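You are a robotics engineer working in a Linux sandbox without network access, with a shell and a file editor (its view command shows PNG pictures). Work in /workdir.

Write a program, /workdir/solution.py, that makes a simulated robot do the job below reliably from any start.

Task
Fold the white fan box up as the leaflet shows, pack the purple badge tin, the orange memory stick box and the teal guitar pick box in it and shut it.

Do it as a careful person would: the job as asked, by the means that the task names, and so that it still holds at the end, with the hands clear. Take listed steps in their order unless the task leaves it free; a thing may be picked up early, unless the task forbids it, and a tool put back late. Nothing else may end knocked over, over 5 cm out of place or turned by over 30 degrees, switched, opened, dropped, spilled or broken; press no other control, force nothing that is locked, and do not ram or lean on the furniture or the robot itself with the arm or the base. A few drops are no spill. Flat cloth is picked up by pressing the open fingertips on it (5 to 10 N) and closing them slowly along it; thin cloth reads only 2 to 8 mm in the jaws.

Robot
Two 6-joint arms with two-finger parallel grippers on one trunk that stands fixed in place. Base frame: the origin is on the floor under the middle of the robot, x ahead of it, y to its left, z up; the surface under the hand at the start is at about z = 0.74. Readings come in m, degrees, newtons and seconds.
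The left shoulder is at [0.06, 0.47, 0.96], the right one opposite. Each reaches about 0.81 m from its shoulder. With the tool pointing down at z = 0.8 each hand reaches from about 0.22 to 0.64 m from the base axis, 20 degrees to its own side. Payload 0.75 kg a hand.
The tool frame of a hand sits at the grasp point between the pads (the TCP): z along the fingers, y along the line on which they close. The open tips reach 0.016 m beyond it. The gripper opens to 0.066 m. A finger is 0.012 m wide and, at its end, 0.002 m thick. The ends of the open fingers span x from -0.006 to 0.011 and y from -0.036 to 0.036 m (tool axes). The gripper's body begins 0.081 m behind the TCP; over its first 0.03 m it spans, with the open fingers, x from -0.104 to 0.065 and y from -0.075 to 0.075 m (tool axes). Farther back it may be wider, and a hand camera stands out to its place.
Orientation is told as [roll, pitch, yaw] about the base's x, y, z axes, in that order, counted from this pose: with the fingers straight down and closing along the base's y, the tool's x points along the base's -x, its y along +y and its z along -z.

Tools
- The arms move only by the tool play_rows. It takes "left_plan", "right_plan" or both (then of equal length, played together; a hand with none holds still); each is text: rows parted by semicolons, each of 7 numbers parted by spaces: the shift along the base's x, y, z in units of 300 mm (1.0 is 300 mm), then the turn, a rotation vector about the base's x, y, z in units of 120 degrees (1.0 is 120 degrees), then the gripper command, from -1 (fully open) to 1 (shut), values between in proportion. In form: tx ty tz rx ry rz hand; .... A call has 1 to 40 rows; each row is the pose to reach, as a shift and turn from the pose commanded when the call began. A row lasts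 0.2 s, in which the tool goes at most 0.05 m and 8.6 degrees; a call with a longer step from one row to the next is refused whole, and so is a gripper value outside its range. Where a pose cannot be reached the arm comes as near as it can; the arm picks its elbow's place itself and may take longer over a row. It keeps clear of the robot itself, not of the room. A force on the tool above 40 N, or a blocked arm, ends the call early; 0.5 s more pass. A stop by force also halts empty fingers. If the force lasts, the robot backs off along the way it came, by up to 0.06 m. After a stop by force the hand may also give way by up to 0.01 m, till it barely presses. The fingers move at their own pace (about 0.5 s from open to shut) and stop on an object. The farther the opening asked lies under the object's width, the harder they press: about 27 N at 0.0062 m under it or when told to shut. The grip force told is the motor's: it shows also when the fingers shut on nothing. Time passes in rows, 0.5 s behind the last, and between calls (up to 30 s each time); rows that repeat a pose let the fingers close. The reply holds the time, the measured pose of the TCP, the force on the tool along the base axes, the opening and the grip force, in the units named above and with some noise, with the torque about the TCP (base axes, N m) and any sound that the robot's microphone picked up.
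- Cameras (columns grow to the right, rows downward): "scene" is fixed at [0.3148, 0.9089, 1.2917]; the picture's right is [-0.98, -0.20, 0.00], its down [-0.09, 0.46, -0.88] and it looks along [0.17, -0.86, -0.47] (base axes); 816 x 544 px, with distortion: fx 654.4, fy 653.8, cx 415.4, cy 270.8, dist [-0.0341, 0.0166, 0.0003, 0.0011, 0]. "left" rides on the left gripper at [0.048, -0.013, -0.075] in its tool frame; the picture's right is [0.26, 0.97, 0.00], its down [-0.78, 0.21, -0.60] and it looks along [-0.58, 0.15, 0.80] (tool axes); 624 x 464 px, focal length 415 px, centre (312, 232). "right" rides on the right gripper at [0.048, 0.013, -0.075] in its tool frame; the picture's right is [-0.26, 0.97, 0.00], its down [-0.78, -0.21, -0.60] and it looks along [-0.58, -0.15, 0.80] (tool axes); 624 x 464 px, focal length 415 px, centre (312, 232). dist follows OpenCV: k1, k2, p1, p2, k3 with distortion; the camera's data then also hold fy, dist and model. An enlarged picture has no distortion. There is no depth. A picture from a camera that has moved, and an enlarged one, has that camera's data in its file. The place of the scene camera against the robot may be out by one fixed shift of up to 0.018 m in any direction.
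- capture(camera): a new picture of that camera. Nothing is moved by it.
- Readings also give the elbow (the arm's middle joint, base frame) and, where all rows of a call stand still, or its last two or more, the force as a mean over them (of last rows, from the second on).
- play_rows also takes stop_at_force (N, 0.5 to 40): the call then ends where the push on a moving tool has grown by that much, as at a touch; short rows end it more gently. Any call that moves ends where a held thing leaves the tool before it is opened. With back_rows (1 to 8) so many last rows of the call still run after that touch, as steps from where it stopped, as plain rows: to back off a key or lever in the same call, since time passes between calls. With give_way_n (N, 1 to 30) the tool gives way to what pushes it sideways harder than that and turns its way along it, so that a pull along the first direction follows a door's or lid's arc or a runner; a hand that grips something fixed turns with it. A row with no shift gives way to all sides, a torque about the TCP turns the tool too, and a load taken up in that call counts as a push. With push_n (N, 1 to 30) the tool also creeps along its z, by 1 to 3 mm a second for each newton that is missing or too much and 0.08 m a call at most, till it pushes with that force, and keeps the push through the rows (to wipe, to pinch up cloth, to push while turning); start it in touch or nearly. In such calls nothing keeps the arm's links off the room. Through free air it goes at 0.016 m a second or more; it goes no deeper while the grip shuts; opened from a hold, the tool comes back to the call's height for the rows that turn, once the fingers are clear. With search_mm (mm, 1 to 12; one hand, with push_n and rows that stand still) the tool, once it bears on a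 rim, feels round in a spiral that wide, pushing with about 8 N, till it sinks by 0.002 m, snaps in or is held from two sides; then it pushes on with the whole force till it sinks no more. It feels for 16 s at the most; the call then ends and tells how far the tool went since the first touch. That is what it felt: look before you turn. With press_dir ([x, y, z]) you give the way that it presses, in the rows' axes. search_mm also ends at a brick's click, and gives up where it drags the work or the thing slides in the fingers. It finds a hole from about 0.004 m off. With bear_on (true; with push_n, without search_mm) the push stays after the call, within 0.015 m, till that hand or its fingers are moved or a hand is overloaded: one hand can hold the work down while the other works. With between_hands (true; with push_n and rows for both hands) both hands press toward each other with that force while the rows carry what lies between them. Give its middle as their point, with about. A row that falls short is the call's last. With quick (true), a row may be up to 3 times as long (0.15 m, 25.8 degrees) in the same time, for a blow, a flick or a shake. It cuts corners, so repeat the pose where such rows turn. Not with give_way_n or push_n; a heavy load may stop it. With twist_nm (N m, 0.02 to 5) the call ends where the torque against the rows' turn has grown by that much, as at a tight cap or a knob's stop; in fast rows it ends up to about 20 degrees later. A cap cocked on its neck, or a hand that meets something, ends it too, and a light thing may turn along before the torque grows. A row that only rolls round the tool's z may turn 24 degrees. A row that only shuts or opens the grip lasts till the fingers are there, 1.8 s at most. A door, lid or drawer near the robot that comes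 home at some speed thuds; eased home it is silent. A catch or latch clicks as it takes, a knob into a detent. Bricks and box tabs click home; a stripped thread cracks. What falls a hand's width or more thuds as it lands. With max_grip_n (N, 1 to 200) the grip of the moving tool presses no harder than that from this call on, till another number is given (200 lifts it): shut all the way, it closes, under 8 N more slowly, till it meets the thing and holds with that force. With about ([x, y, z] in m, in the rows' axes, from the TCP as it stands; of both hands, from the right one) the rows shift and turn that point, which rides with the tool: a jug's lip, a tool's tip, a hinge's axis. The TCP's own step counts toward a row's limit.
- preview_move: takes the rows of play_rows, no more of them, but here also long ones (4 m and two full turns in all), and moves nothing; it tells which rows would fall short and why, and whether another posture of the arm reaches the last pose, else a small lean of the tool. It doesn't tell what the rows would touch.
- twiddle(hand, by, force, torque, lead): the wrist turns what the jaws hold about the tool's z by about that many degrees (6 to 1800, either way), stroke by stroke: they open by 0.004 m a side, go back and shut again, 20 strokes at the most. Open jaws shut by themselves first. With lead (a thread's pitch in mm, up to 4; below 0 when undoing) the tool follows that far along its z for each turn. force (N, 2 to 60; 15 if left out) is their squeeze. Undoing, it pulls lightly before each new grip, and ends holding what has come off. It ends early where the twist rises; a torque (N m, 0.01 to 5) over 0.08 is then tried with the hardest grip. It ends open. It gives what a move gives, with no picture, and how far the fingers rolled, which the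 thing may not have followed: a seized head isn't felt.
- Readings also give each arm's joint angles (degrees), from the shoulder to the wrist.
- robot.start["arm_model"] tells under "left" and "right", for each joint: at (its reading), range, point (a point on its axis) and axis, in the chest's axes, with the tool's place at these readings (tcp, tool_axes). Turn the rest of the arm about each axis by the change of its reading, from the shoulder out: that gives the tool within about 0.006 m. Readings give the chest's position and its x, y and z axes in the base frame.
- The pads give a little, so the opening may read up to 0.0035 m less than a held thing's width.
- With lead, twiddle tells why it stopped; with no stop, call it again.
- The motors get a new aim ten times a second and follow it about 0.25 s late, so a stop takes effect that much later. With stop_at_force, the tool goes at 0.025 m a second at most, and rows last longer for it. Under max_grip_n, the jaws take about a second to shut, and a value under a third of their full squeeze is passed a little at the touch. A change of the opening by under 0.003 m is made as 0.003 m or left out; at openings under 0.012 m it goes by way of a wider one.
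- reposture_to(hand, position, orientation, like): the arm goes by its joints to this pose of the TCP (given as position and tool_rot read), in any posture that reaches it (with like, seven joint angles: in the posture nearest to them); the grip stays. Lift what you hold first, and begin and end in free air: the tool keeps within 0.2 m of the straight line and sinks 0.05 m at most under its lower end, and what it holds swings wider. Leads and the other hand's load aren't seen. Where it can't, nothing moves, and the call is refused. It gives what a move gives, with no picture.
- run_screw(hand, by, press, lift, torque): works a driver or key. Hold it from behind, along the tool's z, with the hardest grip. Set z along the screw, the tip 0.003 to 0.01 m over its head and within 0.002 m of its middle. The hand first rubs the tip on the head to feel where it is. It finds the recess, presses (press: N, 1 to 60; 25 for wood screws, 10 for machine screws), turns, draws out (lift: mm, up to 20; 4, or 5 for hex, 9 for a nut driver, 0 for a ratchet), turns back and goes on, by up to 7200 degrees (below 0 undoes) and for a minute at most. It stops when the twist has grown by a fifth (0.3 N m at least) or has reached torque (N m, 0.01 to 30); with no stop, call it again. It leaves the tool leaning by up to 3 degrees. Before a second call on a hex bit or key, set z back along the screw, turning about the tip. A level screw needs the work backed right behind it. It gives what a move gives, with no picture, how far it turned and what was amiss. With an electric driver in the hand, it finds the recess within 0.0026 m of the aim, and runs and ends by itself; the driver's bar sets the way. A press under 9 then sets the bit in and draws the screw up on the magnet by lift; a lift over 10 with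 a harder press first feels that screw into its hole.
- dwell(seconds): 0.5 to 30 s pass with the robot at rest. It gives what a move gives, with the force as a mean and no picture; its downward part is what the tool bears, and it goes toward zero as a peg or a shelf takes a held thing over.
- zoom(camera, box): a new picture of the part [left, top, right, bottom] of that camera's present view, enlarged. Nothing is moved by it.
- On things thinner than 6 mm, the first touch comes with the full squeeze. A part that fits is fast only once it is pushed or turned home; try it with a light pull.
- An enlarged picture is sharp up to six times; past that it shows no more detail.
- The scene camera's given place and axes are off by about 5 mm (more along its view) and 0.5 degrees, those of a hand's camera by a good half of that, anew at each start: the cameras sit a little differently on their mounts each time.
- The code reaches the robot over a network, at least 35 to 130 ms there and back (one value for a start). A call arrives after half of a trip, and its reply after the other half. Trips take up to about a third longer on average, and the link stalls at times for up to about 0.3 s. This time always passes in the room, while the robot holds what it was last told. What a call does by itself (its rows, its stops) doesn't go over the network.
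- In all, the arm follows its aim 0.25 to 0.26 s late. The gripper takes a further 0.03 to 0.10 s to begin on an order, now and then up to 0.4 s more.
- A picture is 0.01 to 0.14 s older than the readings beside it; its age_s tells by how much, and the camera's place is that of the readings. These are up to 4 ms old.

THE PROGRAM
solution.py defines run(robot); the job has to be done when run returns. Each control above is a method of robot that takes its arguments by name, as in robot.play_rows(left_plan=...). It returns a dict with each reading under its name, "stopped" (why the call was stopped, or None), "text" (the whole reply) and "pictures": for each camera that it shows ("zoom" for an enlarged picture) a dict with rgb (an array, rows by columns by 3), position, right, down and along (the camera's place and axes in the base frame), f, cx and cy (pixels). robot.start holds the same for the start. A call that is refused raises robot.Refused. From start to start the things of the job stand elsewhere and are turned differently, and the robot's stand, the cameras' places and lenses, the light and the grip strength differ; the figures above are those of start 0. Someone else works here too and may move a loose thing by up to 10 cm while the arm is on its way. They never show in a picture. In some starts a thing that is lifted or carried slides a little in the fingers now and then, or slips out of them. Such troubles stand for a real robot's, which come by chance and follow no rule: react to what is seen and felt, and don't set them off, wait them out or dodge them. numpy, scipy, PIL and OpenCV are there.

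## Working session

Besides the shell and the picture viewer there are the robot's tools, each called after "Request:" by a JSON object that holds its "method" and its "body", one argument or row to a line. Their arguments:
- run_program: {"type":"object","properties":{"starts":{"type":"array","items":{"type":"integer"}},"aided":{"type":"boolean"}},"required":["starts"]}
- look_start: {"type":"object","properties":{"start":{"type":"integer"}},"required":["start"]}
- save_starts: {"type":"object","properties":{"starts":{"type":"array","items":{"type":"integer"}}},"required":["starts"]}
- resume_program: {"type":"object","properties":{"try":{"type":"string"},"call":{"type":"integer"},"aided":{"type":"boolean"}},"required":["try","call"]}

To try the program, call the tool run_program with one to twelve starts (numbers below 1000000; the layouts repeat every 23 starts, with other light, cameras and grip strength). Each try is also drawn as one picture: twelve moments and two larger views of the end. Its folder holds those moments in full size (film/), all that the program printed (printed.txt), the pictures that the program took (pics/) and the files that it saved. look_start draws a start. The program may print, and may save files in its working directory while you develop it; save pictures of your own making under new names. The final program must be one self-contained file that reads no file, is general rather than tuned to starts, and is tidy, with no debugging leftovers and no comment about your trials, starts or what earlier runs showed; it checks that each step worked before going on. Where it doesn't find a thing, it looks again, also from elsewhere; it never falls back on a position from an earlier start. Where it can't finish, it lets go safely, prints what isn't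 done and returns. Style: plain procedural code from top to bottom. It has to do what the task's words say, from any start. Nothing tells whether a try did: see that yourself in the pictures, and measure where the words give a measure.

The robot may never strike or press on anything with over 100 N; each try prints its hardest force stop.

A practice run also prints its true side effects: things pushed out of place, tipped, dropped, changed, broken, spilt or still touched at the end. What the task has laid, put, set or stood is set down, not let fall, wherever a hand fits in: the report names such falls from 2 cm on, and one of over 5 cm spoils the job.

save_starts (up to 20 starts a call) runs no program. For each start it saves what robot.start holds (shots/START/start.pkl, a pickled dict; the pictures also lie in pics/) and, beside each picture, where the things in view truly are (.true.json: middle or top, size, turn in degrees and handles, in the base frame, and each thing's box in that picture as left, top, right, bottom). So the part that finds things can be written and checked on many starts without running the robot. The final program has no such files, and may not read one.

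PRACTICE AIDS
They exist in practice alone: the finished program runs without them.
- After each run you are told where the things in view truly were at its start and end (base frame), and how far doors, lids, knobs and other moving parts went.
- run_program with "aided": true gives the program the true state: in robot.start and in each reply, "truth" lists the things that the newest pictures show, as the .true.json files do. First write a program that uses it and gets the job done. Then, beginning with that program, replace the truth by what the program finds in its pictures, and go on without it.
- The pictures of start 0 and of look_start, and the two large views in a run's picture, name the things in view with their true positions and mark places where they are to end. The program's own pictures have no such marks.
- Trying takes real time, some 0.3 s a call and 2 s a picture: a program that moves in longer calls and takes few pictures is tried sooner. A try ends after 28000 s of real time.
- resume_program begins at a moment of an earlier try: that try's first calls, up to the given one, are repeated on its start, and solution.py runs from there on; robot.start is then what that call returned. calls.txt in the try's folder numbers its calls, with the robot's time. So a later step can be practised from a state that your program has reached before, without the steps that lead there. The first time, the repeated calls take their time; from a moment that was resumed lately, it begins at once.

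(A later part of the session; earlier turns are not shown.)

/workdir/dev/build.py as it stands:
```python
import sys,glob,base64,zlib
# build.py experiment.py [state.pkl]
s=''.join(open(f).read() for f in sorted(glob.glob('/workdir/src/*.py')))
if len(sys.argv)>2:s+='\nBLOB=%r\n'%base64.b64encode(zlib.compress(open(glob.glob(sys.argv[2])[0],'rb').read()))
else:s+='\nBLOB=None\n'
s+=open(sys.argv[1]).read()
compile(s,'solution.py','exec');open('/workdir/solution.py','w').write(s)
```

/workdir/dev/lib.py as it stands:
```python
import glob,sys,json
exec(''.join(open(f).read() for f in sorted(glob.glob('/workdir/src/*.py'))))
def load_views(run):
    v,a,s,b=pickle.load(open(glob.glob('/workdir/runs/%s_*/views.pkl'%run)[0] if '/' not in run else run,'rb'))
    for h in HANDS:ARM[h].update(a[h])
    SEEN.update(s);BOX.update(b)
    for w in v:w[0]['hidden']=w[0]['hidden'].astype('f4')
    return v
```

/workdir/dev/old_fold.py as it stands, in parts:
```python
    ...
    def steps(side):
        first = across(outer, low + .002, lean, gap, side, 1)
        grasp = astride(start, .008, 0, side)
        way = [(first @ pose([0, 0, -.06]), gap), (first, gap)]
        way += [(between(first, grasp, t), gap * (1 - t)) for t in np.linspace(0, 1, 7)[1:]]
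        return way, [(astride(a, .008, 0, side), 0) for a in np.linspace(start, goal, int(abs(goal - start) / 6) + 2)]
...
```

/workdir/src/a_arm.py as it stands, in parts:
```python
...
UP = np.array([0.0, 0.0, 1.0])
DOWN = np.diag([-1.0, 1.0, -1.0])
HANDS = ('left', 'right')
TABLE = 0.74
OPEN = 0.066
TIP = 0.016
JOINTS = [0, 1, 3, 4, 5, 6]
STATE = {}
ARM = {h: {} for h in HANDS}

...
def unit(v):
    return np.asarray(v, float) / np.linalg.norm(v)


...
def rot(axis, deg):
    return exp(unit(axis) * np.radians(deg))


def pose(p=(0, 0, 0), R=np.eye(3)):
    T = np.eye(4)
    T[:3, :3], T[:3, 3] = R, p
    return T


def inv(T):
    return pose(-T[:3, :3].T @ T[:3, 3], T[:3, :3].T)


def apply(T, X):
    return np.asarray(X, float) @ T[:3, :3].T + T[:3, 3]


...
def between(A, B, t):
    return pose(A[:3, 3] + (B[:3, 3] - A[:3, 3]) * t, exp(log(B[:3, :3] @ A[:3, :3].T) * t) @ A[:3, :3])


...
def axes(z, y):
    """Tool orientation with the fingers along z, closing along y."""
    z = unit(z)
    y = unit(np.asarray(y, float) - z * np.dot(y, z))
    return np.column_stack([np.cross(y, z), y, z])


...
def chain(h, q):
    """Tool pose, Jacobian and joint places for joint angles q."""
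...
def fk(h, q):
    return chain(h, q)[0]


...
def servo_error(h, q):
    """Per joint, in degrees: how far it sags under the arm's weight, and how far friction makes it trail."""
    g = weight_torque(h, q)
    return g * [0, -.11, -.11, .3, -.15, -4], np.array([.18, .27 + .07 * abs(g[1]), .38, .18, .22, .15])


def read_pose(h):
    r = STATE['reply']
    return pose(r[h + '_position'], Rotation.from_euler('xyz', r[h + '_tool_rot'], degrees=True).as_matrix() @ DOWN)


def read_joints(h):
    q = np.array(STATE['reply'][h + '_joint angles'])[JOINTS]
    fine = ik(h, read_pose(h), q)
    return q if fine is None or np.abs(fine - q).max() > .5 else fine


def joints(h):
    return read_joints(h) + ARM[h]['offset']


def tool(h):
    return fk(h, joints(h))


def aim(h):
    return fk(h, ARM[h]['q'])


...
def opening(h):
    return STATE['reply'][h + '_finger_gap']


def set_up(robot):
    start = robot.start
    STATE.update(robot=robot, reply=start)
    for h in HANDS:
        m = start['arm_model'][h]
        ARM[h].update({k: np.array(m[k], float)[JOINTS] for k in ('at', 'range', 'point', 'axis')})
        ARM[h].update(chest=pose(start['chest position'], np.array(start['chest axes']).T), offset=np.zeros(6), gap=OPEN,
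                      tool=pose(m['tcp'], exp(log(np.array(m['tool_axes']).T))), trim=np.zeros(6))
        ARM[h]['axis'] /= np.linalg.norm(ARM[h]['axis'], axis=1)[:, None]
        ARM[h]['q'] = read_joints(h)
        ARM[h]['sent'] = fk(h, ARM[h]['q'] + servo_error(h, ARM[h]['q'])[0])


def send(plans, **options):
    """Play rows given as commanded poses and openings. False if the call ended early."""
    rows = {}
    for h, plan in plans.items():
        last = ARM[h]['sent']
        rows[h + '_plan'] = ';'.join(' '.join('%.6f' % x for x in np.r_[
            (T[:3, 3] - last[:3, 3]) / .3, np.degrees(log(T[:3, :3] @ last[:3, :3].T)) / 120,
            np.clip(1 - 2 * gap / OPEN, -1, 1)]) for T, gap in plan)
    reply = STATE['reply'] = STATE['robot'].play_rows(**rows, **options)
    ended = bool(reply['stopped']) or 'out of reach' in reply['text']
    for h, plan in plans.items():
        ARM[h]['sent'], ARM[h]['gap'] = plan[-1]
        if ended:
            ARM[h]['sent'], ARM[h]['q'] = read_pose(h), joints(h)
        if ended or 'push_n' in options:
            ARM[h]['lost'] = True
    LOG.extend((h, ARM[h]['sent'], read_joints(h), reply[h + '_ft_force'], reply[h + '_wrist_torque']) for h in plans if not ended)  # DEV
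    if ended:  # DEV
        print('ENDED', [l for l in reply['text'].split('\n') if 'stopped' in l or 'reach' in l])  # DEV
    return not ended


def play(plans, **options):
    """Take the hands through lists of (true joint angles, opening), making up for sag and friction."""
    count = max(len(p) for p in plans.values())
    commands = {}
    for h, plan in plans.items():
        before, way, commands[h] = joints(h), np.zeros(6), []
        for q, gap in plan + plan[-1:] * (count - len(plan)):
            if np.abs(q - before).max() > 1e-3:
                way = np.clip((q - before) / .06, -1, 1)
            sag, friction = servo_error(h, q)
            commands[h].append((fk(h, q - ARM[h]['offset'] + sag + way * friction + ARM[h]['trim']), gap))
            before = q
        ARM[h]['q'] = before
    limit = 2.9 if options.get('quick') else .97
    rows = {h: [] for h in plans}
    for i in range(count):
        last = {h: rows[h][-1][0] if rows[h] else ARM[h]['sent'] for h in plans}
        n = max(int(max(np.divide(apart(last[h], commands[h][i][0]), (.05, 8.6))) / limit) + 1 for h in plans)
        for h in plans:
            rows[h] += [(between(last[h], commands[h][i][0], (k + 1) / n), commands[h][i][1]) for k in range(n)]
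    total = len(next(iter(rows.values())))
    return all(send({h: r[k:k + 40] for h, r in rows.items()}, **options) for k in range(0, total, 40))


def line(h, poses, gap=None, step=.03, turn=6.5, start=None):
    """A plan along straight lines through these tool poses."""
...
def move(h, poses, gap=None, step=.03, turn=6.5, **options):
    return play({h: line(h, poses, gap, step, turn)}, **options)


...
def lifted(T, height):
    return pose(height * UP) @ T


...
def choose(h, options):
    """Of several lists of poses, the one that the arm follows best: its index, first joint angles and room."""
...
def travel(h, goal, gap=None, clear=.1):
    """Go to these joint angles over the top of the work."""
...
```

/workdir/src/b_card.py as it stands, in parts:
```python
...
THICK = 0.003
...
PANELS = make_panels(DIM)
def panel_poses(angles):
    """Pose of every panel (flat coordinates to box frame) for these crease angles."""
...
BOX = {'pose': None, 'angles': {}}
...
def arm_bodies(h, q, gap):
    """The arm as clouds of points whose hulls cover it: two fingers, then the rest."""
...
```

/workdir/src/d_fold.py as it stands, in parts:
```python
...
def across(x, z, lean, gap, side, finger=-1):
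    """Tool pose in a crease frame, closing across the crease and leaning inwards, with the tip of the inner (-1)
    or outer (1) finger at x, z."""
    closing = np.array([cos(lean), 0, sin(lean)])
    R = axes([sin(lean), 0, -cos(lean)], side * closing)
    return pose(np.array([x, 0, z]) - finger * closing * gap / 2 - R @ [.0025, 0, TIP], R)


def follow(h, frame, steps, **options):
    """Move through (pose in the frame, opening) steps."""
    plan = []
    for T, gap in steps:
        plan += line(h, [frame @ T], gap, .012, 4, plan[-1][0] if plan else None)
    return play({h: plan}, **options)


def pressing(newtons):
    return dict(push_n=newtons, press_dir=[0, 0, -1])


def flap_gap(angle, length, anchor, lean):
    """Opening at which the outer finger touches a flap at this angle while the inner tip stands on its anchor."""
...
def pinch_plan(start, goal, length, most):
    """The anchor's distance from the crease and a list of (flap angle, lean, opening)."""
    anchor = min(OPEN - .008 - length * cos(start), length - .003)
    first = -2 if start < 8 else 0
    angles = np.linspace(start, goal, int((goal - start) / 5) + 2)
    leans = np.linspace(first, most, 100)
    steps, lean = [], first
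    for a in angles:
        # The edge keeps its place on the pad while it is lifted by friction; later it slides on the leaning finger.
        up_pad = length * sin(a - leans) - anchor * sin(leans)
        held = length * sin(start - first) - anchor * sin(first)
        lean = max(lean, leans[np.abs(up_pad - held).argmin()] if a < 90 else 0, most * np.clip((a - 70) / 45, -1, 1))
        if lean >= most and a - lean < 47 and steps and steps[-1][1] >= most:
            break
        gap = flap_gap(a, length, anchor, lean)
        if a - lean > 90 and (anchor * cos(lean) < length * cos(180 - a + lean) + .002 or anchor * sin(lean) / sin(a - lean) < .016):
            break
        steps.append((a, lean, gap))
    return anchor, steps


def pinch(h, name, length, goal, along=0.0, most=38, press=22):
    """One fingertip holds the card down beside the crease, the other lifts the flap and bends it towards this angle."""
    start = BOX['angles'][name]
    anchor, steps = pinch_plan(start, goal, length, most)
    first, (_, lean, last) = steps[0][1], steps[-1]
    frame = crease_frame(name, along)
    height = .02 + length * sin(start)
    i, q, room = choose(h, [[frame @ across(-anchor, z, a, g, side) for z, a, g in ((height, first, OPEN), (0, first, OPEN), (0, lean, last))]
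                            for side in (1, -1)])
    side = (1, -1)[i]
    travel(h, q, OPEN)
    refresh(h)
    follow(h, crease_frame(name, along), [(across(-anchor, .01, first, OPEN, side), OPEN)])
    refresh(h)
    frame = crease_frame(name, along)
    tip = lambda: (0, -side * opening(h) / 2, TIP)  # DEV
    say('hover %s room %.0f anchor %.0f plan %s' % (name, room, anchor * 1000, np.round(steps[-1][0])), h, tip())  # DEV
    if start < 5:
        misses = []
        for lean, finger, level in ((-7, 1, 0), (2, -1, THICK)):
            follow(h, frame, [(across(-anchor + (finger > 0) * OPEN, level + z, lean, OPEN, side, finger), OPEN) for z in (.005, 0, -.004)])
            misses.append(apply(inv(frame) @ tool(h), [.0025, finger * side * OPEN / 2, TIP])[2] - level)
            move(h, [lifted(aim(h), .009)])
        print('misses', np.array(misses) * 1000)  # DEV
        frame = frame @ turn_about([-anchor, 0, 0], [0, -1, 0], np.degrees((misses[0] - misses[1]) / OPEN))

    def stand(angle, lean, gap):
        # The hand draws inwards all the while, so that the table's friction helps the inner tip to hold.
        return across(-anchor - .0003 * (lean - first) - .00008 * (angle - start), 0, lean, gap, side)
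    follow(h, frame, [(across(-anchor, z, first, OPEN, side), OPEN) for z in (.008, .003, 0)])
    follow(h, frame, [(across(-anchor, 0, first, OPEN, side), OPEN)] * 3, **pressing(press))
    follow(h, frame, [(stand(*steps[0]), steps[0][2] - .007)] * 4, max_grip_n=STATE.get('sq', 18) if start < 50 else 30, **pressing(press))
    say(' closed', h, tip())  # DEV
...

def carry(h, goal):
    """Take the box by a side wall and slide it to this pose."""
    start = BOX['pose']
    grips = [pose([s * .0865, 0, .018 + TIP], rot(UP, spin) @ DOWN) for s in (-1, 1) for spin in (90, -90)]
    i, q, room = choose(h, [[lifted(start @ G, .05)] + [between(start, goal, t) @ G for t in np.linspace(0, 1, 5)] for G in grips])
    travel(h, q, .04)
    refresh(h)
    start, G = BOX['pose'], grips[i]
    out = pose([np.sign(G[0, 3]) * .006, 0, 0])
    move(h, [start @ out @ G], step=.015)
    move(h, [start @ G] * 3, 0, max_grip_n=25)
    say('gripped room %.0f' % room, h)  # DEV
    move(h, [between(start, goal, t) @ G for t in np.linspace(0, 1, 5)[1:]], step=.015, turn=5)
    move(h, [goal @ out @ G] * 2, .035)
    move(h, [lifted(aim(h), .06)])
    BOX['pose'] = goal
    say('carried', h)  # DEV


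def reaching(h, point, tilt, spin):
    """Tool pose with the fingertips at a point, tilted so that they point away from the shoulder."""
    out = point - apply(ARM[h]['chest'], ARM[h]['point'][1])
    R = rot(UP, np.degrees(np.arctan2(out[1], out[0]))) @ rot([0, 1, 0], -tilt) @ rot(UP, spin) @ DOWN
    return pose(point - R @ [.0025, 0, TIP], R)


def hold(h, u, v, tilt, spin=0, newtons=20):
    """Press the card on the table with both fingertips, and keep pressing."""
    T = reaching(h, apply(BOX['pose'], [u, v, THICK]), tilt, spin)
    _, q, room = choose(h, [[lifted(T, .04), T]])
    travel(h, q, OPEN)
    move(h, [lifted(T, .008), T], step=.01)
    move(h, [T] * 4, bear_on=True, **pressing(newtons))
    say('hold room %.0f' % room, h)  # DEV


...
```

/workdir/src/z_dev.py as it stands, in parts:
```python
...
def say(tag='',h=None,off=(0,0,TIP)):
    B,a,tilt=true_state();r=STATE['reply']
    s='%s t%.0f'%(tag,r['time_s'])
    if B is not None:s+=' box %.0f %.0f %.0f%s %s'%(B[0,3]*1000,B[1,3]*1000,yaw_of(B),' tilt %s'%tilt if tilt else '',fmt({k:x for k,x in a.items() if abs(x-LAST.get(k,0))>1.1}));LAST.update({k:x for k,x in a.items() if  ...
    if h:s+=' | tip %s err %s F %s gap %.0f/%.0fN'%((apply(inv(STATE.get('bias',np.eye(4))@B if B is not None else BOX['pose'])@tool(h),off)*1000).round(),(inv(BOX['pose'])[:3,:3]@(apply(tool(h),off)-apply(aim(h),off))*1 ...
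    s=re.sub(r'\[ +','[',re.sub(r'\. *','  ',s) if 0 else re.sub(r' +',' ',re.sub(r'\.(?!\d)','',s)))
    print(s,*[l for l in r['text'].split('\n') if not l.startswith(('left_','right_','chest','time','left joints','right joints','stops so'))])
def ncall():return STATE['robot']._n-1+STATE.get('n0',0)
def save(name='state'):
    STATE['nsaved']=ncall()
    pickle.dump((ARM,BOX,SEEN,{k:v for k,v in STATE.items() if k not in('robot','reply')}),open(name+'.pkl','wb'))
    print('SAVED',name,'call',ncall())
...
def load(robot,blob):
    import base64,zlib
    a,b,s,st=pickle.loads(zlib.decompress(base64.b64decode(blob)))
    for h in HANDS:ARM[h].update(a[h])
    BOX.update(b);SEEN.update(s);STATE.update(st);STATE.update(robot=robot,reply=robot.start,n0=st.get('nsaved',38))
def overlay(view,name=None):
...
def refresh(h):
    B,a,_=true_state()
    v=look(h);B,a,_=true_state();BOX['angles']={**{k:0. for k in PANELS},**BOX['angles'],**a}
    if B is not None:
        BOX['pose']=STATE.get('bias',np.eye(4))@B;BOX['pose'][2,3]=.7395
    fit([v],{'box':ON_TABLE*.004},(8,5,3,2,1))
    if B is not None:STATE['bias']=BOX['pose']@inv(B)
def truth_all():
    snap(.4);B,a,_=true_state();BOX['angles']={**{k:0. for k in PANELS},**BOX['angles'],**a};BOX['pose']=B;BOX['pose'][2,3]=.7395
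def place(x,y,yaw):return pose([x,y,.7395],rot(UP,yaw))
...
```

```bash
cd /workdir && cat > dev/t8.py <<'E'
exec(open('/workdir/dev/lib.py').read())
D,A=pickle.load(open(glob.glob('/workdir/runs/022_*/d.pkl')[0],'rb'));ARM['left'].update(A['left']);h='left'
X=[];Y=[]
for qc,q,F,T,st in D:
    if st:continue
    J=chain(h,q)[1];X.append(qc-q-servo_error(h,q)[0]);Y.append(-J.T@np.r_[F,T])
X=np.array(X);Y=np.array(Y);print(len(X))
for j in range(6):
    c=np.polyfit(X[:,j],Y[:,j],1);print(j,'Nm/deg',c,'Nm/rad %.0f'%(c[0]*57.3),'rng',X[:,j].min().round(2),X[:,j].max().round(2),'res',np.std(Y[:,j]-np.polyval(c,X[:,j])).round(2))
for s in (slice(0,26),slice(26,52)):
    M=np.linalg.lstsq(np.c_[X[s],np.ones(len(X[s]))],Y[s],rcond=None)[0];print(M.T)
E
python3 dev/t8.py
```

```text
46
0 Nm/deg [ 1.05 -0.04] Nm/rad 60 rng -0.85 0.95 res 0.49
1 Nm/deg [1.3  2.35] Nm/rad 75 rng 0.65 2.75 res 2.23
2 Nm/deg [ 3.97 -0.99] Nm/rad 228 rng -1.03 1.84 res 1.35
3 Nm/deg [0.59 0.26] Nm/rad 34 rng -1.01 0.85 res 0.32
4 Nm/deg [ 1.3  -1.05] Nm/rad 75 rng -2.07 1.0 res 1.76
5 Nm/deg [0.08 0.02] Nm/rad 4 rng -1.0 1.43 res 0.07
[[ 1.09  0.19 -0.07  0.49  0.14 -0.14 -0.1 ]
 [ 0.96  2.43  1.7  -0.8  -1.56 -0.29 -0.29]
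 [ 0.14  0.47  3.93  0.14  0.78  0.46 -1.63]
 [ 0.15  0.1   0.1   0.5  -0.02  0.23 -0.1 ]
 [ 0.04 -0.64  1.7   0.15  0.95  0.11 -0.68]
 [-0.07  0.06  0.02  0.21  0.03  0.12 -0.07]]
[[ 1.59  0.11 -0.77 -0.75 -0.59 -1.22  0.09]
 [-1.4   3.28  3.15  3.96  0.56  2.99 -3.59]
 [-2.02  0.46  4.41  4.66  2.74  3.27 -1.36]
 [ 0.19  0.17  0.42  0.78  0.12  0.15 -0.08]
 [-1.04 -1.    2.32  1.94  2.14  1.28  0.25]
 [-0.01 -0.01 -0.04  0.07 -0.06  0.08  0.05]]
```

```bash
cd /workdir && cat >> dev/t8.py <<'E'
print('force only')
JS=[];FS=[]
for qc,q,F,T,st in D:
    if st:continue
    Tt,J,_=chain(h,q);JS.append(J[:3]+np.cross(J[3:].T,Tt[:3,2]*TIP).T);FS.append(F)
JS=np.array(JS);FS=np.array(FS);Y=-np.einsum('nij,ni->nj',JS,FS)
for j in range(6):
    c=np.polyfit(Y[:,j],X[:,j],1);c0=Y[:,j]@X[:,j]/(Y[:,j]@Y[:,j]);print(j,'deg/Nm',c,c0.round(3),'res',np.std(X[:,j]-c0*Y[:,j]).round(2),np.std(X[:,j]).round(2))
dx=np.einsum('nij,nj->ni',JS,np.radians(X))*1000
for s in (slice(0,22),slice(24,46)):print(np.linalg.lstsq(np.c_[dx[s],np.ones(22)],-FS[s],rcond=None)[0].T)
print(np.c_[dx,FS,X][::4].round(1))
E
python3 dev/t8.py | sed -n '/force only/,$p'
```

```text
force only
0 deg/Nm [0.44 0.03] 0.44 res 0.37 0.5
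1 deg/Nm [0.04 1.55] 0.293 res 0.8 0.47
2 deg/Nm [0.19 0.23] 0.193 res 0.3 0.73
3 deg/Nm [ 0.45 -0.18] 0.256 res 0.33 0.37
4 deg/Nm [ 0.11 -0.35] 0.182 res 0.64 0.66
5 deg/Nm [-60.18   0.24] -150.339 res 0.43 0.43
[[ 1.42 -0.28 -0.72  7.31]
 [-0.15  0.5   0.13 -1.18]
 [-0.77  0.62  1.68 -4.88]]
[[ 2.82 -0.38 -0.73 13.94]
 [-0.83  0.33  0.1  -6.31]
 [-0.58  0.23  1.35  9.48]]
[[  3.5  -5.   -6.6 -18.7   5.6  27.6   0.6   1.4  -0.8   0.4  -0.9   0.2]
 [ -7.    4.1 -14.1  -8.8   0.8  27.4  -0.5   1.9   0.7   0.1  -1.4  -1. ]
 [ -1.1   5.7 -11.3 -15.2  -0.8  23.7  -0.5   2.   -0.5  -1.   -0.5   0.8]
 [ -2.    4.2  -9.1 -15.    1.3  16.9  -0.5   1.4  -0.   -0.1  -0.7   0.5]
 [ -0.6  -5.9  -8.  -11.9   5.5  11.1   0.8   1.6  -0.7   0.5  -0.2   0.2]
 [-15.   -2.5  -8.4  10.    0.4   3.2   0.6   0.6   1.2   0.3   0.6   0.2]
 [ -5.   -1.3 -13.8  -7.6   2.5  10.3   0.3   1.2   0.6   0.   -1.    0.4]
 [ -9.5   3.4 -22.3   1.2  -2.4  14.9  -0.    2.3   0.4  -0.1  -0.3   0.8]
 [ -5.8  -0.7 -19.3 -15.8   5.3  13.3   0.2   2.4  -0.7   0.2  -0.    0.4]
 [ -3.4   6.1 -17.6 -15.8   3.6   9.9  -0.4   2.1  -0.3  -0.4  -0.4   0.4]
 [ -5.1   0.4 -21.9 -15.8   4.6  15.3   0.2   2.6  -0.5  -0.2  -0.6   0.6]
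 [ -5.7   4.3 -13.4 -10.3   3.5   2.5  -0.2   1.4   0.2  -0.2   0.   -0.1]]
```

```bash
cd /workdir && python3 - <<'E'
s=open('src/a_arm.py').read()
s=s.replace("JOINTS = [0, 1, 3, 4, 5, 6]\n","JOINTS = [0, 1, 3, 4, 5, 6]\nSOFTNESS = np.array([.9, .26, .25, 1.0, .9, 4.0])  # degrees that each joint gives under 1 N m\n")
s=s.replace("trim=np.zeros(6))","push=np.zeros(3))")
s=s.replace("""ARM[h]['sent'], ARM[h]['q'] = read_pose(h), joints(h)
        if ended or 'push_n' in options:
            ARM[h]['lost'] = True
    LOG.extend((h, ARM[h]['sent'], read_joints(h), reply[h + '_ft_force'], reply[h + '_wrist_torque']) for h in plans if not ended)  # DEV
""","""ARM[h].update(sent=read_pose(h), q=joints(h), push=np.zeros(3), lost=True)
""")
s=s.replace("""print('ENDED', [l for l in reply['text'].split('\\n') if 'stopped' in l or 'reach' in l])""","""print('ENDED', [l[8:75] for l in reply['text'].split('\\n') if 'stopped' in l or 'reach' in l])""")
s=s.replace('''def play(plans, **options):
    """Take the hands through lists of (true joint angles, opening), making up for sag and friction."""''','''def play(plans, push=(0, 0, 0), **options):
    """Take the hands through lists of (true joint angles, opening), making up for sag and friction. With push the
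    commands lie so far beyond that the fingertips press with that force on what they touch."""''')
s=s.replace("""        for q, gap in plan + plan[-1:] * (count - len(plan)):""","""        for i, (q, gap) in enumerate(plan + plan[-1:] * (count - len(plan))):""")
s=s.replace("""            commands[h].append((fk(h, q - ARM[h]['offset'] + sag + way * friction + ARM[h]['trim']), gap))
            before = q
        ARM[h]['q'] = before""","""            T, J, _ = chain(h, q)
            load = ARM[h]['push'] + (push - ARM[h]['push']) * min((i + 1) / min(count, 3), 1)
            give = SOFTNESS * (J.T @ np.r_[load, np.cross(T[:3, 2] * TIP, load)])
            commands[h].append((fk(h, q - ARM[h]['offset'] + sag + way * friction + give), gap))
            before = q
        ARM[h].update(q=before, push=np.array(push, float))""")
open('src/a_arm.py','w').write(s)

s=open('src/d_fold.py').read()
s=s.replace("def pressing(newtons):\n    return dict(push_n=newtons, press_dir=[0, 0, -1])\n\n\n","")
a=s.index("    def stand(angle");b=s.index("def carry")
s=s[:a]+'''    push = -press * UP - 4 * frame[:3, 0]
    follow(h, frame, [(across(-anchor, z, first, OPEN, side), OPEN) for z in (.008, .004, THICK)])
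    follow(h, frame, [(across(-anchor, THICK, first, OPEN, side), OPEN)] * 3
           + [(across(-anchor, THICK, first, steps[0][2], side), steps[0][2] - .007)] * 5, max_grip_n=16 if start < 50 else 30, push=push)
    say(' closed', h, tip())  # DEV
    way = [(across(-anchor, THICK, lean, gap, side), gap - (.008 if a < 100 else .004)) for a, lean, gap in steps]
    follow(h, frame, way + way[-1:], push=push)
    say(' turned', h, tip())  # DEV
    here = inv(frame) @ tool(h)
    lean, x = np.degrees(np.arcsin(here[0, 2])), apply(here, [0, -side * opening(h) / 2, TIP])[0]
    _, eased, gap = next(s for s in steps if s[0] > .6 * (steps[-1][0] - 12) - 8 or s is steps[-1])
    eased, gap = min(eased, lean), max(gap + .002, opening(h))
    way = [(lean + (eased - lean) * t, opening(h) + (gap - opening(h)) * t) for t in np.linspace(0, 1, 8)]
    follow(h, frame, [(across(x, THICK, a, g, side), g) for a, g in way], push=-8 * UP)
    wide = min(opening(h) + .008, OPEN)
    move(h, [aim(h)] * 2 + [aim(h) @ pose([0, 0, -.012]), aim(h) @ pose([0, 0, -.06])], wide)


def slide(h, goal):
    """Press the open fingertips on the box's floor and draw it to this pose."""
    start = BOX['pose']

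    def at(t, spin, z=THICK):
        return between(start, goal, t) @ pose([0, 0, z + TIP], rot(UP, spin) @ DOWN)
    spins = range(0, 360, 90)
    i, q, room = choose(h, [[at(0, s, .06), at(0, s), at(.5, s), at(1, s)] for s in spins])
    travel(h, q, OPEN)
    move(h, [at(0, spins[i], .01), at(0, spins[i])], step=.015)
    move(h, [at(t, spins[i]) for t in (0, 0, 0, .5, 1)], step=.015, turn=5, push=-8 * UP + 3 * unit(goal[:3, 3] - start[:3, 3]))
    say('slid', h)  # DEV
    move(h, [at(1, spins[i])] * 2 + [at(1, spins[i], .07)])
    BOX['pose'] = goal


'''+s[b:s.index("def hold")]+'''def hold(h, u, v, tilt, spin=0, newtons=10):
    """Press the card on the table with the fingertips, and keep pressing."""
    T = reaching(h, apply(BOX['pose'], [u, v, THICK]), tilt, spin)
    _, q, room = choose(h, [[lifted(T, .04), T]])
    travel(h, q, .03)
    move(h, [lifted(T, .008), T], step=.01)
    move(h, [T] * 4, push=-newtons * UP)
    say('hold room %.0f' % room, h)  # DEV


def let_go(h):
    move(h, [aim(h)] * 2 + [lifted(aim(h), .05)])


def fold_ear(h, name, goal):
    """Take an ear between the fingers and turn it about its crease."""
    parent, point, _, outline, _ = PANELS[name]
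    right, back = np.sign(outline[0][0]), np.sign(point[1])

    def at(angle, up=0.0):
        ear = BOX['pose'] @ panel_poses({**BOX['angles'], parent: 84, name: angle})[name]
        R = axes([-right, 0, 0], [0, 0, right * back])
        return ear @ pose(np.array([right * (.114 + up), point[1] / 1000 + back * .036, THICK / 2]) - R @ [.0025, 0, TIP], R)
    start = BOX['angles'][name]
    angles = np.linspace(start, goal, int((goal - start) / 10) + 2)
    _, q, room = choose(h, [[at(start, .04)] + [at(a) for a in angles]])
    travel(h, q, .03, .06)
    refresh(h)
    move(h, [at(start)], step=.012)
    move(h, [at(start)] * 3, 0, max_grip_n=200)
    say('ear %s room %.0f' % (name, room), h)  # DEV
    move(h, [at(a) for a in angles] + [at(goal)], turn=8)
    say(' turned', h)  # DEV
    rest = .6 * (goal - 12)
    move(h, [at(a) for a in np.linspace(goal, rest, 6)], turn=8)
    move(h, [at(rest)] * 2 + [at(rest, .04)], .016)
'''
s=s.replace("press=22","press=24")
open('src/d_fold.py','w').write(s)
s=open('src/z_dev.py').read()
s=s.replace("    BOX.update(b)","    for h in HANDS:ARM[h].setdefault('push',np.zeros(3))\n    BOX.update(b)").replace("('left_','right_','chest'","('stopped','left_','right_','chest'")
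s+='''
def body_gap(ql,qr,gl=.03,gr=.03):
    from scipy.spatial import cKDTree
    def cloud(h,q,g):
        out=[];rng=np.random.default_rng(0)
        for b in arm_bodies(h,q,g):
            i=rng.integers(0,len(b),(600,3));w=rng.dirichlet([.4]*3,600);out.append(np.vstack([b,(b[i]*w[...,None]).sum(1)]))
        return np.vstack(out)
    return cKDTree(cloud('left',ql,gl)).query(cloud('right',qr,gr))[0].min()
'''
open('src/z_dev.py','w').write(s)
E
cat > dev/t9.py <<'E'
exec(open('/workdir/dev/lib.py').read())
class R: start=pickle.load(open('/workdir/shots/19/start.pkl','rb'))
set_up(R)
def at(name,angle,flip,up=0):
    parent, point, _, outline, _ = PANELS[name]
    right, back = np.sign(outline[0][0]), np.sign(point[1])
    ear = BOX['pose'] @ panel_poses({parent: 84, name: angle})[name]
    R = axes([-right, 0, 0], [0, 0, right * back*flip])
    return ear @ pose(np.array([right * (.114 + up), point[1] / 1000 + back * .036, THICK / 2]) - R @ [.0025, 0, TIP], R)
for x,y,yaw in ((.40,.26,-25),(.38,.25,-15)):
  BOX['pose']=place(x,y,yaw);print(x,y,yaw)
  for name in ('front_earL','back_earL','front_earR','back_earR'):
    for flip in (1,-1):
      P=[at(name,a,flip) for a in range(0,161,20)]
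      try:_,q,room=choose('left',[P])
      except Stuck:print(name,flip,'no');continue
      Q=[p for p,_ in line('left',P,start=q,turn=20)];out=[]
      for u in (-.05,0,.05):
        T=reaching('right',apply(BOX['pose'],[u,-.15,THICK]),32,0)
        try:_,qr,rr=choose('right',[[T,T]]);out.append((round(rr),round(1000*min(body_gap(p,qr) for p in Q))))
        except Stuck:out.append(None)
      print(name,flip,'room %.0f'%room,'roll',Q[0][5].round(),Q[-1][5].round(),out)
E
python3 dev/t9.py
```

```text
0.4 0.26 -25
front_earL 1 room 20 roll -57.0 87.0 [(7, 0), (8, 0), (7, 0)]
front_earL -1 no
back_earL 1 room 18 roll 76.0 -66.0 [(7, 43), (8, 57), (7, 79)]
back_earL -1 no
front_earR 1 no
front_earR -1 room 16 roll 105.0 -61.0 [(7, 27), (8, 1), (7, 1)]
back_earR 1 no
back_earR -1 room 20 roll -96.0 71.0 [(7, 121), (8, 97), (7, 85)]
0.38 0.25 -15
front_earL 1 room 22 roll -41.0 106.0 [(12, 0), (11, 0), (8, 0)]
front_earL -1 no
back_earL 1 room 15 roll 97.0 -45.0 [(12, 39), (11, 55), (8, 81)]
back_earL -1 no
front_earR 1 no
front_earR -1 room 16 roll 114.0 -52.0 [(12, 32), (11, 1), (8, 0)]
back_earR 1 no
back_earR -1 room 25 roll -87.0 81.0 [(12, 122), (11, 100), (8, 89)]
```

```bash
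cd /workdir && python3 - <<'E'
s=open('dev/t9.py').read()
s=s[:s.index('for x,y,yaw')]+'''
for x,y,yaw,spots in ((.40,.26,-25,[(u,-.153) for u in (-.06,0,.06)]),(.36,.27,-45,[(u,-.153) for u in (-.06,0,.06)]),(.38,.27,5,[(u,-.153) for u in (-.06,0,.06)]),(.40,.39,170,[(0,.26)]),(.36,.36,-160,[(.05,.26)]),(.33,.27,-125,[(.06,.2),(.05,.26)]),(.34,.19,-95,[(.07,.16)])):
  BOX['pose']=place(x,y,yaw);print(x,y,yaw);QS={}
  for name in ('front_earL','back_earL','front_earR','back_earR'):
    QS[name]=[]
    for flip in (1,-1):
      P=[at(name,a,flip) for a in range(0,161,20)]
      try:_,q,room=choose('left',[P])
      except Stuck:continue
      QS[name].append((room,[p for p,_ in line('left',P,start=q,turn=21)]))
  print([[round(r) for r,_ in v] for v in QS.values()])
  for u,v in spots:
    for spin in (0,90,-90):
      for tilt in (32,42):
        T=reaching('right',apply(BOX['pose'],[u,v,THICK]),tilt,spin)
        try:_,qr,rr=choose('right',[[T,T]])
        except Stuck:continue
        low=np.vstack(arm_bodies('right',qr,.0)[2:6])[:,2].min()-TABLE
        g=[max([round(1000*min(body_gap(p,qr,0,0) for p in Q)) for _,Q in o],default=-1) for o in QS.values()]
        if max(min(g[:2]),min(g[2:]))>15:print('  ',u,v,spin,tilt,'room %.0f low %.0f'%(rr,low*1000),g)
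'''
open('dev/t9.py','w').write(s)
E
python3 dev/t9.py
```

```text
0.4 0.26 -25
[[20], [18], [16], [20]]
   -0.06 -0.153 0 32 room 8 low 41 [0, 46, 34, 129]
   -0.06 -0.153 0 42 room 2 low 23 [1, 73, 48, 150]
   -0.06 -0.153 90 32 room 8 low 45 [1, 67, 45, 139]
   -0.06 -0.153 90 42 room 1 low 24 [2, 88, 57, 157]
   -0.06 -0.153 -90 32 room 8 low 45 [1, 67, 24, 137]
   -0.06 -0.153 -90 42 room 1 low 24 [1, 88, 41, 154]
   0 -0.153 90 42 room 1 low 24 [5, 96, 16, 136]
   0.06 -0.153 0 42 room 2 low 23 [16, 108, 2, 115]
   0.06 -0.153 90 42 room 1 low 24 [25, 116, 1, 127]
   0.06 -0.153 -90 32 room 8 low 45 [18, 103, 0, 105]
   0.06 -0.153 -90 42 room 1 low 24 [29, 118, 1, 127]
0.36 0.27 -45
[[14], [17], [25], [23]]
   -0.06 -0.153 90 42 room 4 low 24 [4, 82, 24, 132]
   0.06 -0.153 90 32 room 12 low 45 [23, 111, 1, 94]
   0.06 -0.153 -90 32 room 12 low 45 [26, 112, 1, 91]
0.38 0.27 5
[[25], [11], [17], [25]]
   -0.06 -0.153 0 32 room 10 low 41 [0, 37, 42, 137]
   -0.06 -0.153 90 32 room 10 low 45 [1, 53, 53, 153]
   -0.06 -0.153 -90 32 room 10 low 45 [0, 55, 52, 153]
   0 -0.153 0 42 room 6 low 23 [1, 75, 25, 132]
   0 -0.153 90 42 room 5 low 24 [3, 78, 33, 142]
   0 -0.153 -90 42 room 5 low 24 [4, 82, 33, 142]
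0.4 0.39 170
[[25], [25], [15], [15]]
   0 0.26 0 32 room 4 low 41 [208, 82, 157, 34]
   0 0.26 0 42 room 5 low 23 [236, 109, 180, 57]
   0 0.26 90 32 room 4 low 45 [226, 99, 169, 51]
   0 0.26 90 42 room 5 low 24 [247, 120, 187, 66]
   0 0.26 -90 32 room 4 low 45 [225, 98, 172, 53]
   0 0.26 -90 42 room 5 low 24 [247, 120, 190, 68]
0.36 0.36 -160
[[25], [25], [], [20]]
   0.05 0.26 0 32 room 6 low 41 [217, 108, -1, 22]
   0.05 0.26 0 42 room 3 low 23 [243, 136, -1, 32]
   0.05 0.26 90 32 room 6 low 45 [230, 123, -1, 25]
   0.05 0.26 90 42 room 3 low 24 [250, 144, -1, 37]
   0.05 0.26 -90 32 room 6 low 45 [232, 124, -1, 30]
   0.05 0.26 -90 42 room 3 low 24 [252, 145, -1, 40]
0.33 0.27 -125
[[17], [7], [18], [9]]
   0.06 0.2 0 42 room 1 low 23 [174, 89, 90, 1]
   0.06 0.2 90 42 room 2 low 24 [166, 93, 62, 0]
   0.06 0.2 -90 42 room 2 low 24 [181, 95, 101, 1]
0.34 0.19 -95
[[14, -1], [25], [25], [13]]
```

```bash
cd /workdir && python3 - <<'E'
s=open('src/d_fold.py').read()
s=s.replace('''    def at(angle, up=0.0):
        ear''','''    def at(angle, side, up=0.0):
        ear''').replace("[0, 0, right * back])","[0, 0, side])")
a=s.index("    _, q, room = choose(h, [[at(start, .04)]")
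s=s[:a]+'''    i, q, room = choose(h, [[at(start, side, .04)] + [at(a, side) for a in angles] for side in (1, -1)])
    side = (1, -1)[i]
    travel(h, q, .03, .06)
    refresh(h)
    move(h, [at(start, side)], step=.012)
    move(h, [at(start, side)] * 3, 0, max_grip_n=200)
    say('ear %s room %.0f' % (name, room), h)  # DEV
    move(h, [at(a, side) for a in angles] + [at(goal, side)], turn=8)
    say(' turned', h)  # DEV
    rest = .6 * (goal - 12)
    move(h, [at(a, side) for a in np.linspace(goal, rest, 6)], turn=8)
    move(h, [at(rest, side)] * 2 + [at(rest, side, .04)], .016)
'''
s=s.replace("    say('hover %s room %.0f anchor %.0f plan %s' % (name, room, anchor * 1000, np.round(steps[-1][0])), h, tip())  # DEV","    print('pinch %s from %.0f room %.0f anchor %.0f plan %.0f' % (name, start, room, anchor * 1000, steps[-1][0]))  # DEV")
open('src/d_fold.py','w').write(s)
E
cat > dev/e9.py <<'E'
def main(robot):
    h='left';truth_all()
    slide(h,place(.41,.343,-110));truth_all()
    for n in ('sideL','sideR'):
      for i in range(5):
        if BOX['angles'][n]>68:break
        pinch(h,n,.045,140);truth_all()
    carry(h,place(.40,.39,170));truth_all()
    save('s1')
    hold('right',0,.26,35,90);truth_all()
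    for n in ('front_earL','front_earR','back_earR','back_earL'):
        fold_ear(h,n,158);truth_all();say('now')
E
python3 dev/build.py dev/e9.py 'runs/009_*/state.pkl'
```

```text
(no output)
```

Request:
{"method": "resume_program", "body": {
  "try": "runs/009_start19",
  "call": 38,
  "aided": true
}}

```text
start 19: the program crashed; ended at 259 s after 128 calls; force stops 8, the hardest at 46 N; side effects: none; picture: runs/023_start19/film.png
truly, at the start (base frame, m): white fan box middle [0.355, 0.093, 0.741], turned -80.0 degrees; purple badge tin middle [0.318, -0.175, 0.758], turned -101.0 degrees; white fan box inside top [0.357, 0.094, 0.743], turned -80.0 degrees; orange memory stick box middle [0.382, -0.223, 0.757], turned -120.0 degrees; teal guitar pick box middle [0.46, -0.239, 0.757], turned -104.0 degrees; white fan box front wall middle [0.265, 0.078, 0.741], turned to -0.0 degrees (shut 90.0, open 0.0); white fan box left side middle [0.337, 0.201, 0.741], turned to 0.0 degrees (shut 90.0, open 0.0); white fan box back wall middle [0.446, 0.109, 0.741], turned to -0.0 degrees (shut 90.0, open 0.0); white fan box wall top middle [0.239, 0.074, 0.741], turned to -0.0 degrees (shut 90.0, open 0.0); white fan box left front ear middle [0.244, 0.185, 0.741], turned to -0.0 degrees (shut 90.0, open 0.0); white fan box right side middle [0.373, -0.014, 0.741], turned to 0.0 degrees (shut 90.0, open 0.0); white fan box inner wall middle [0.214, 0.069, 0.741], turned to -0.0 degrees (shut 90.0, open 0.0); white fan box left back ear middle [0.427, 0.216, 0.741], turned to 0.0 degrees (shut 90.0, open 0.0); brown goods board middle [0.386, -0.214, 0.744], turned -113.0 degrees; white fan box right front ear middle [0.28, -0.03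, 0.741], turned to -0.0 degrees (shut 90.0, open 0.0); white fan box right back ear middle [0.463, 0.001, 0.741], turned to 0.0 degrees (shut 90.0, open 0.0)
truly, at the end (base frame, m): white fan box middle [0.42, 0.343, 0.742], turned -102.0 degrees; purple badge tin middle [0.318, -0.175, 0.758], turned -101.0 degrees; white fan box inside top [0.422, 0.343, 0.743], turned -102.0 degrees; orange memory stick box middle [0.382, -0.223, 0.757], turned -120.0 degrees; teal guitar pick box middle [0.46, -0.239, 0.757], turned -104.0 degrees; white fan box back wall middle [0.51, 0.324, 0.741], turned to 0.0 degrees (shut 90.0, open 0.0); white fan box left back ear middle [0.532, 0.429, 0.75], turned to 0.1 degrees (shut 90.0, open 0.0); white fan box left side middle [0.442, 0.448, 0.75], turned to 21.9 degrees (shut 90.0, open 0.0); white fan box lid middle [0.595, 0.307, 0.741], turned to 0.0 degrees (shut 90.0, open 0.0); white fan box right back ear middle [0.49, 0.233, 0.763], turned to -3.6 degrees (shut 90.0, open 0.0); white fan box left lid wing middle [0.618, 0.403, 0.742], turned to 0.0 degrees (shut 90.0, open 0.0); white fan box right side middle [0.402, 0.253, 0.764], turned to 76.1 degrees (shut 90.0, open 0.0); white fan box front wall middle [0.331, 0.362, 0.742], turned to -0.0 degrees (shut 90.0, open 0.0); white fan box left front ear middle [0.35, 0.468, 0.75], turned to 0.0 degrees (shut 90.0, open 0.0); white fan box right lid wing middle [0.577, 0.209, 0.742], turned to 0.0 degrees (shut 90.0, open 0.0); white fan box wall top middle [0.305, 0.367, 0.742], turned to -0.0 degrees (shut 90.0, open 0.0)
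truly, parts that move: white fan box front wall turns from 90 (shut) to 0 (open) degrees: -0 at the start, -0 to 0.5 on the way, -0 at the end; white fan box left side turns from 90 (shut) to 0 (open) degrees: 0 at the start, 0 to 30.3 on the way, 21.9 at the end; white fan box back wall turns from 90 (shut) to 0 (open) degrees: -0 at the start, -0 to 0.1 on the way, 0 at the end; white fan box wall top turns from 90 (shut) to 0 (open) degrees: -0 at the start, -0 to -0 on the way, -0 at the end; white fan box left front ear turns from 90 (shut) to 0 (open) degrees: -0 at the start, -0 to -0 on the way, 0 at the end; white fan box right side turns from 90 (shut) to 0 (open) degrees: 0 at the start, 0 to 142.2 on the way, 76.1 at the end; white fan box inner wall turns from 90 (shut) to 0 (open) degrees: -0 at the start, -0 to -0 on the way, -0 at the end; white fan box left back ear turns from 90 (shut) to 0 (open) degrees: 0 at the start, 0 to 0.1 on the way, 0.1 at the end
0 0] F [-0 1 9] gap 62/0N
pinch sideL from 23 room 25 anchor 17 plan 77
 closed t164 box 407 300 -99 | tip [-69 4 4] err [-0 1 -0] F [-5 -3 27] gap 57/16N
ENDED ['in row 12 (left hand): the force on the tool passed its limit at 40']
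 turned t167 box 407 298 -99 sL=30 | tip [-71 5 5] err [0 0 0] F [-0 0 9] gap 58/0N
pinch sideR from 0 room 24 anchor 13 plan 55
misses [0.41 0.3 ]
 closed t185 box 406 293 -99 sL=22 | tip [72 1 4] err [-0 -1 -0] F [9 6 25] gap 58/15N
 turned t190 box 406 293 -99 sR=45 | tip [80 1 4] err [5 -1 -1] F [10 1 32] gap 46/11N
ENDED ['in row 2 (left hand): the force on the tool passed its limit at 44 ']
pinch sideR from 20 room 25 anchor 16 plan 73
 closed t202 box 407 295 -99 sR=20 | tip [70 2 4] err [-1 -0 -0] F [9 8 20] gap 57/16N
 turned t206 box 408 298 -99 sR=63 | tip [82 2 5] err [5 -0 -1] F [9 1 30] gap 41/11N
ENDED ['in row 2 (left hand): the force on the tool passed its limit at 45 ']
pinch sideR from 30 room 25 anchor 19 plan 125
 closed t218 box 408 298 -99 sR=43 | tip [66 2 4] err [-4 -0 -0] F [8 7 24] gap 51/2N
ENDED ['in row 21 (left hand): the force on the tool passed its limit at 40']
 turned t222 box 408 298 -99 sR=127 feR=-1 beR=-1 | tip [69 2 6] err [0 0 0] F [1 1 2] gap 13/2N
pinch sideR from 68 room 25 anchor 41 plan 140
 closed t236 box 409 307 -99 sR=76 | tip [46 5 4] err [-4 0 -0] F [7 7 24] gap 48/0N
 turned t241 box 409 307 -99 sR=142 feR=-16 beR=-16 | tip [47 5 4] err [-1 0 -0] F [4 -6 38] gap 25/5N
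ENDED ['in row 3 (left hand): the force on the tool passed its limit at 43 ']
gripped room 25 t252 box 420 343 -102 sR=76 beR=-4 | tip [-86 -1 15] err [1 -1 -3] F [-1 7 -3] gap 0/2N
carried t258 box 420 343 -102 | tip [-41 69 76] err [0 -0 -2] F [-1 -1 -4] gap 35/0N
SAVED s1 call 166
SAVED state call 166
Traceback (most recent call last):
  File "solution.py", line 937, in run
    try:main(robot)
        ~~~~^^^^^^^
  File "solution.py", line 959, in main
    hold('right',0,.26,35,90);truth_all()
    ~~~~^^^^^^^^^^^^^^^^^^^^^
  File "solution.py", line 850, in hold
    _, q, room = choose(h, [[lifted(T, .04), T]])
                 ~~~~~~^^^^^^^^^^^^^^^^^^^^^^^^^^
  File "solution.py", line 324, in choose
    raise Stuck('the %s arm does not reach' % h)
<run_path>.Stuck: the right arm does not reach
```

```bash
cd /workdir && head -c -1900 $(ls -d runs/* | tail -1)/printed.txt
```

```text
slid t89 box 402 311 -100 | tip [-32 0 3] err [0 -2 0] F [5 3 7] gap 66/0N
pinch sideL from 0 room 25 anchor 13 plan 55
misses [-0.2  -0.31]
 closed t102 box 403 311 -100 | tip [-73 2 4] err [0 -1 -0] F [-6 6 22] gap 59/16N
 turned t107 box 403 311 -100 sL=8 | tip [-73 2 4] err [4 -0 -2] F [-6 -9 36] gap 44/0N
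pinch sideL from 8 room 25 anchor 13 plan 57
 closed t119 box 403 311 -100 | tip [-72 3 4] err [-1 -0 -0] F [-6 -3 30] gap 58/16N
ENDED ['in row 9 (left hand): the force on the tool passed its limit at 46 ']
 turned t121 box 404 311 -100 sL=14 | tip [-73 2 4] err [0 0 0] F [-1 -2 13] gap 55/0N
pinch sideL from 14 room 25 anchor 14 plan 67
 closed t133 box 404 307 -99 | tip [-73 0 3] err [-1 -2 -1] F [-6 -0 32] gap 58/16N
ENDED ['in row 10 (left hand): the force on the tool passed its limit at 45']
 turned t136 box 405 308 -99 sL=18 | tip [-73 0 4] err [0 0 0] F [0 -0 8] gap 55/0N
pinch sideL from 18 room 25 anchor 15 plan 72
 closed t149 box 406 304 -99 | tip [-72 3 4] err [-1 0 -0] F [-5 -1 29] gap 58/16N
ENDED ['in row 10 (left hand): the force on the tool passed its limit at 40']
 turned t151 box 406 303 -99 sL=23 | tip [-72 3 5] err [0 0 0] F [-0 1 9] gap 62/0N
pinch sideL from 23 room 25 anchor 17 plan 77
 closed t164 box 407 300 -99 | tip [-69 4 4] err [-0 1 -0] F [-5 -3 27] gap 57/16N
ENDED ['in row 12 (left hand): the force on the tool passed its limit at 40']
 turned t167 box 407 298 -99 sL=30 | tip [-71 5 5] err [0 0 0] F [-0 0 9] gap 58/0N
pinch sideR from 0 room 24 anchor 13 plan 55
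misses [0.41 0.3 ]
 closed t185 box 406 293 -99 sL=22 | tip [72 1 4] err [-0 -1 -0] F [9 6 25] gap 58/15N
 turned t190 box 406 293 -99 sR=45 | tip [80 1 4] err [5 -1 -1] F [10 1 32] gap 46/11N
ENDED ['in row 2 (left hand): the force on th
```

```bash
cd /workdir && python3 - <<'E'
s=open('src/d_fold.py').read()
s=s.replace("press=24","press=16").replace("first = -2 if start < 8 else 0","first = -2.6 if start < 8 else 0").replace("int((goal - start) / 5) + 2)\n    leans","int((goal - start) / 8) + 2)\n    leans").replace("gap, .012, 4, plan","gap, .012, 7.5, plan")
s=s.replace("    say(' closed', h, tip())  # DEV\n","").replace("        print('misses', np.array(misses) * 1000)  # DEV\n","")
s=s.replace("    print('pinch %s from %.0f room %.0f anchor %.0f plan %.0f' % (name, start, room, anchor * 1000, steps[-1][0]))  # DEV\n","").replace("say(' turned', h, tip())  # DEV\n    here","say('pinch %.0f>%.0f rm%.0f an%.0f' % (start, steps[-1][0], room, anchor * 1000), h, tip())  # DEV\n    here")
open('src/d_fold.py','w').write(s)
E
python3 dev/build.py dev/e9.py 'runs/009_*/state.pkl'
```

```text
(no output)
```

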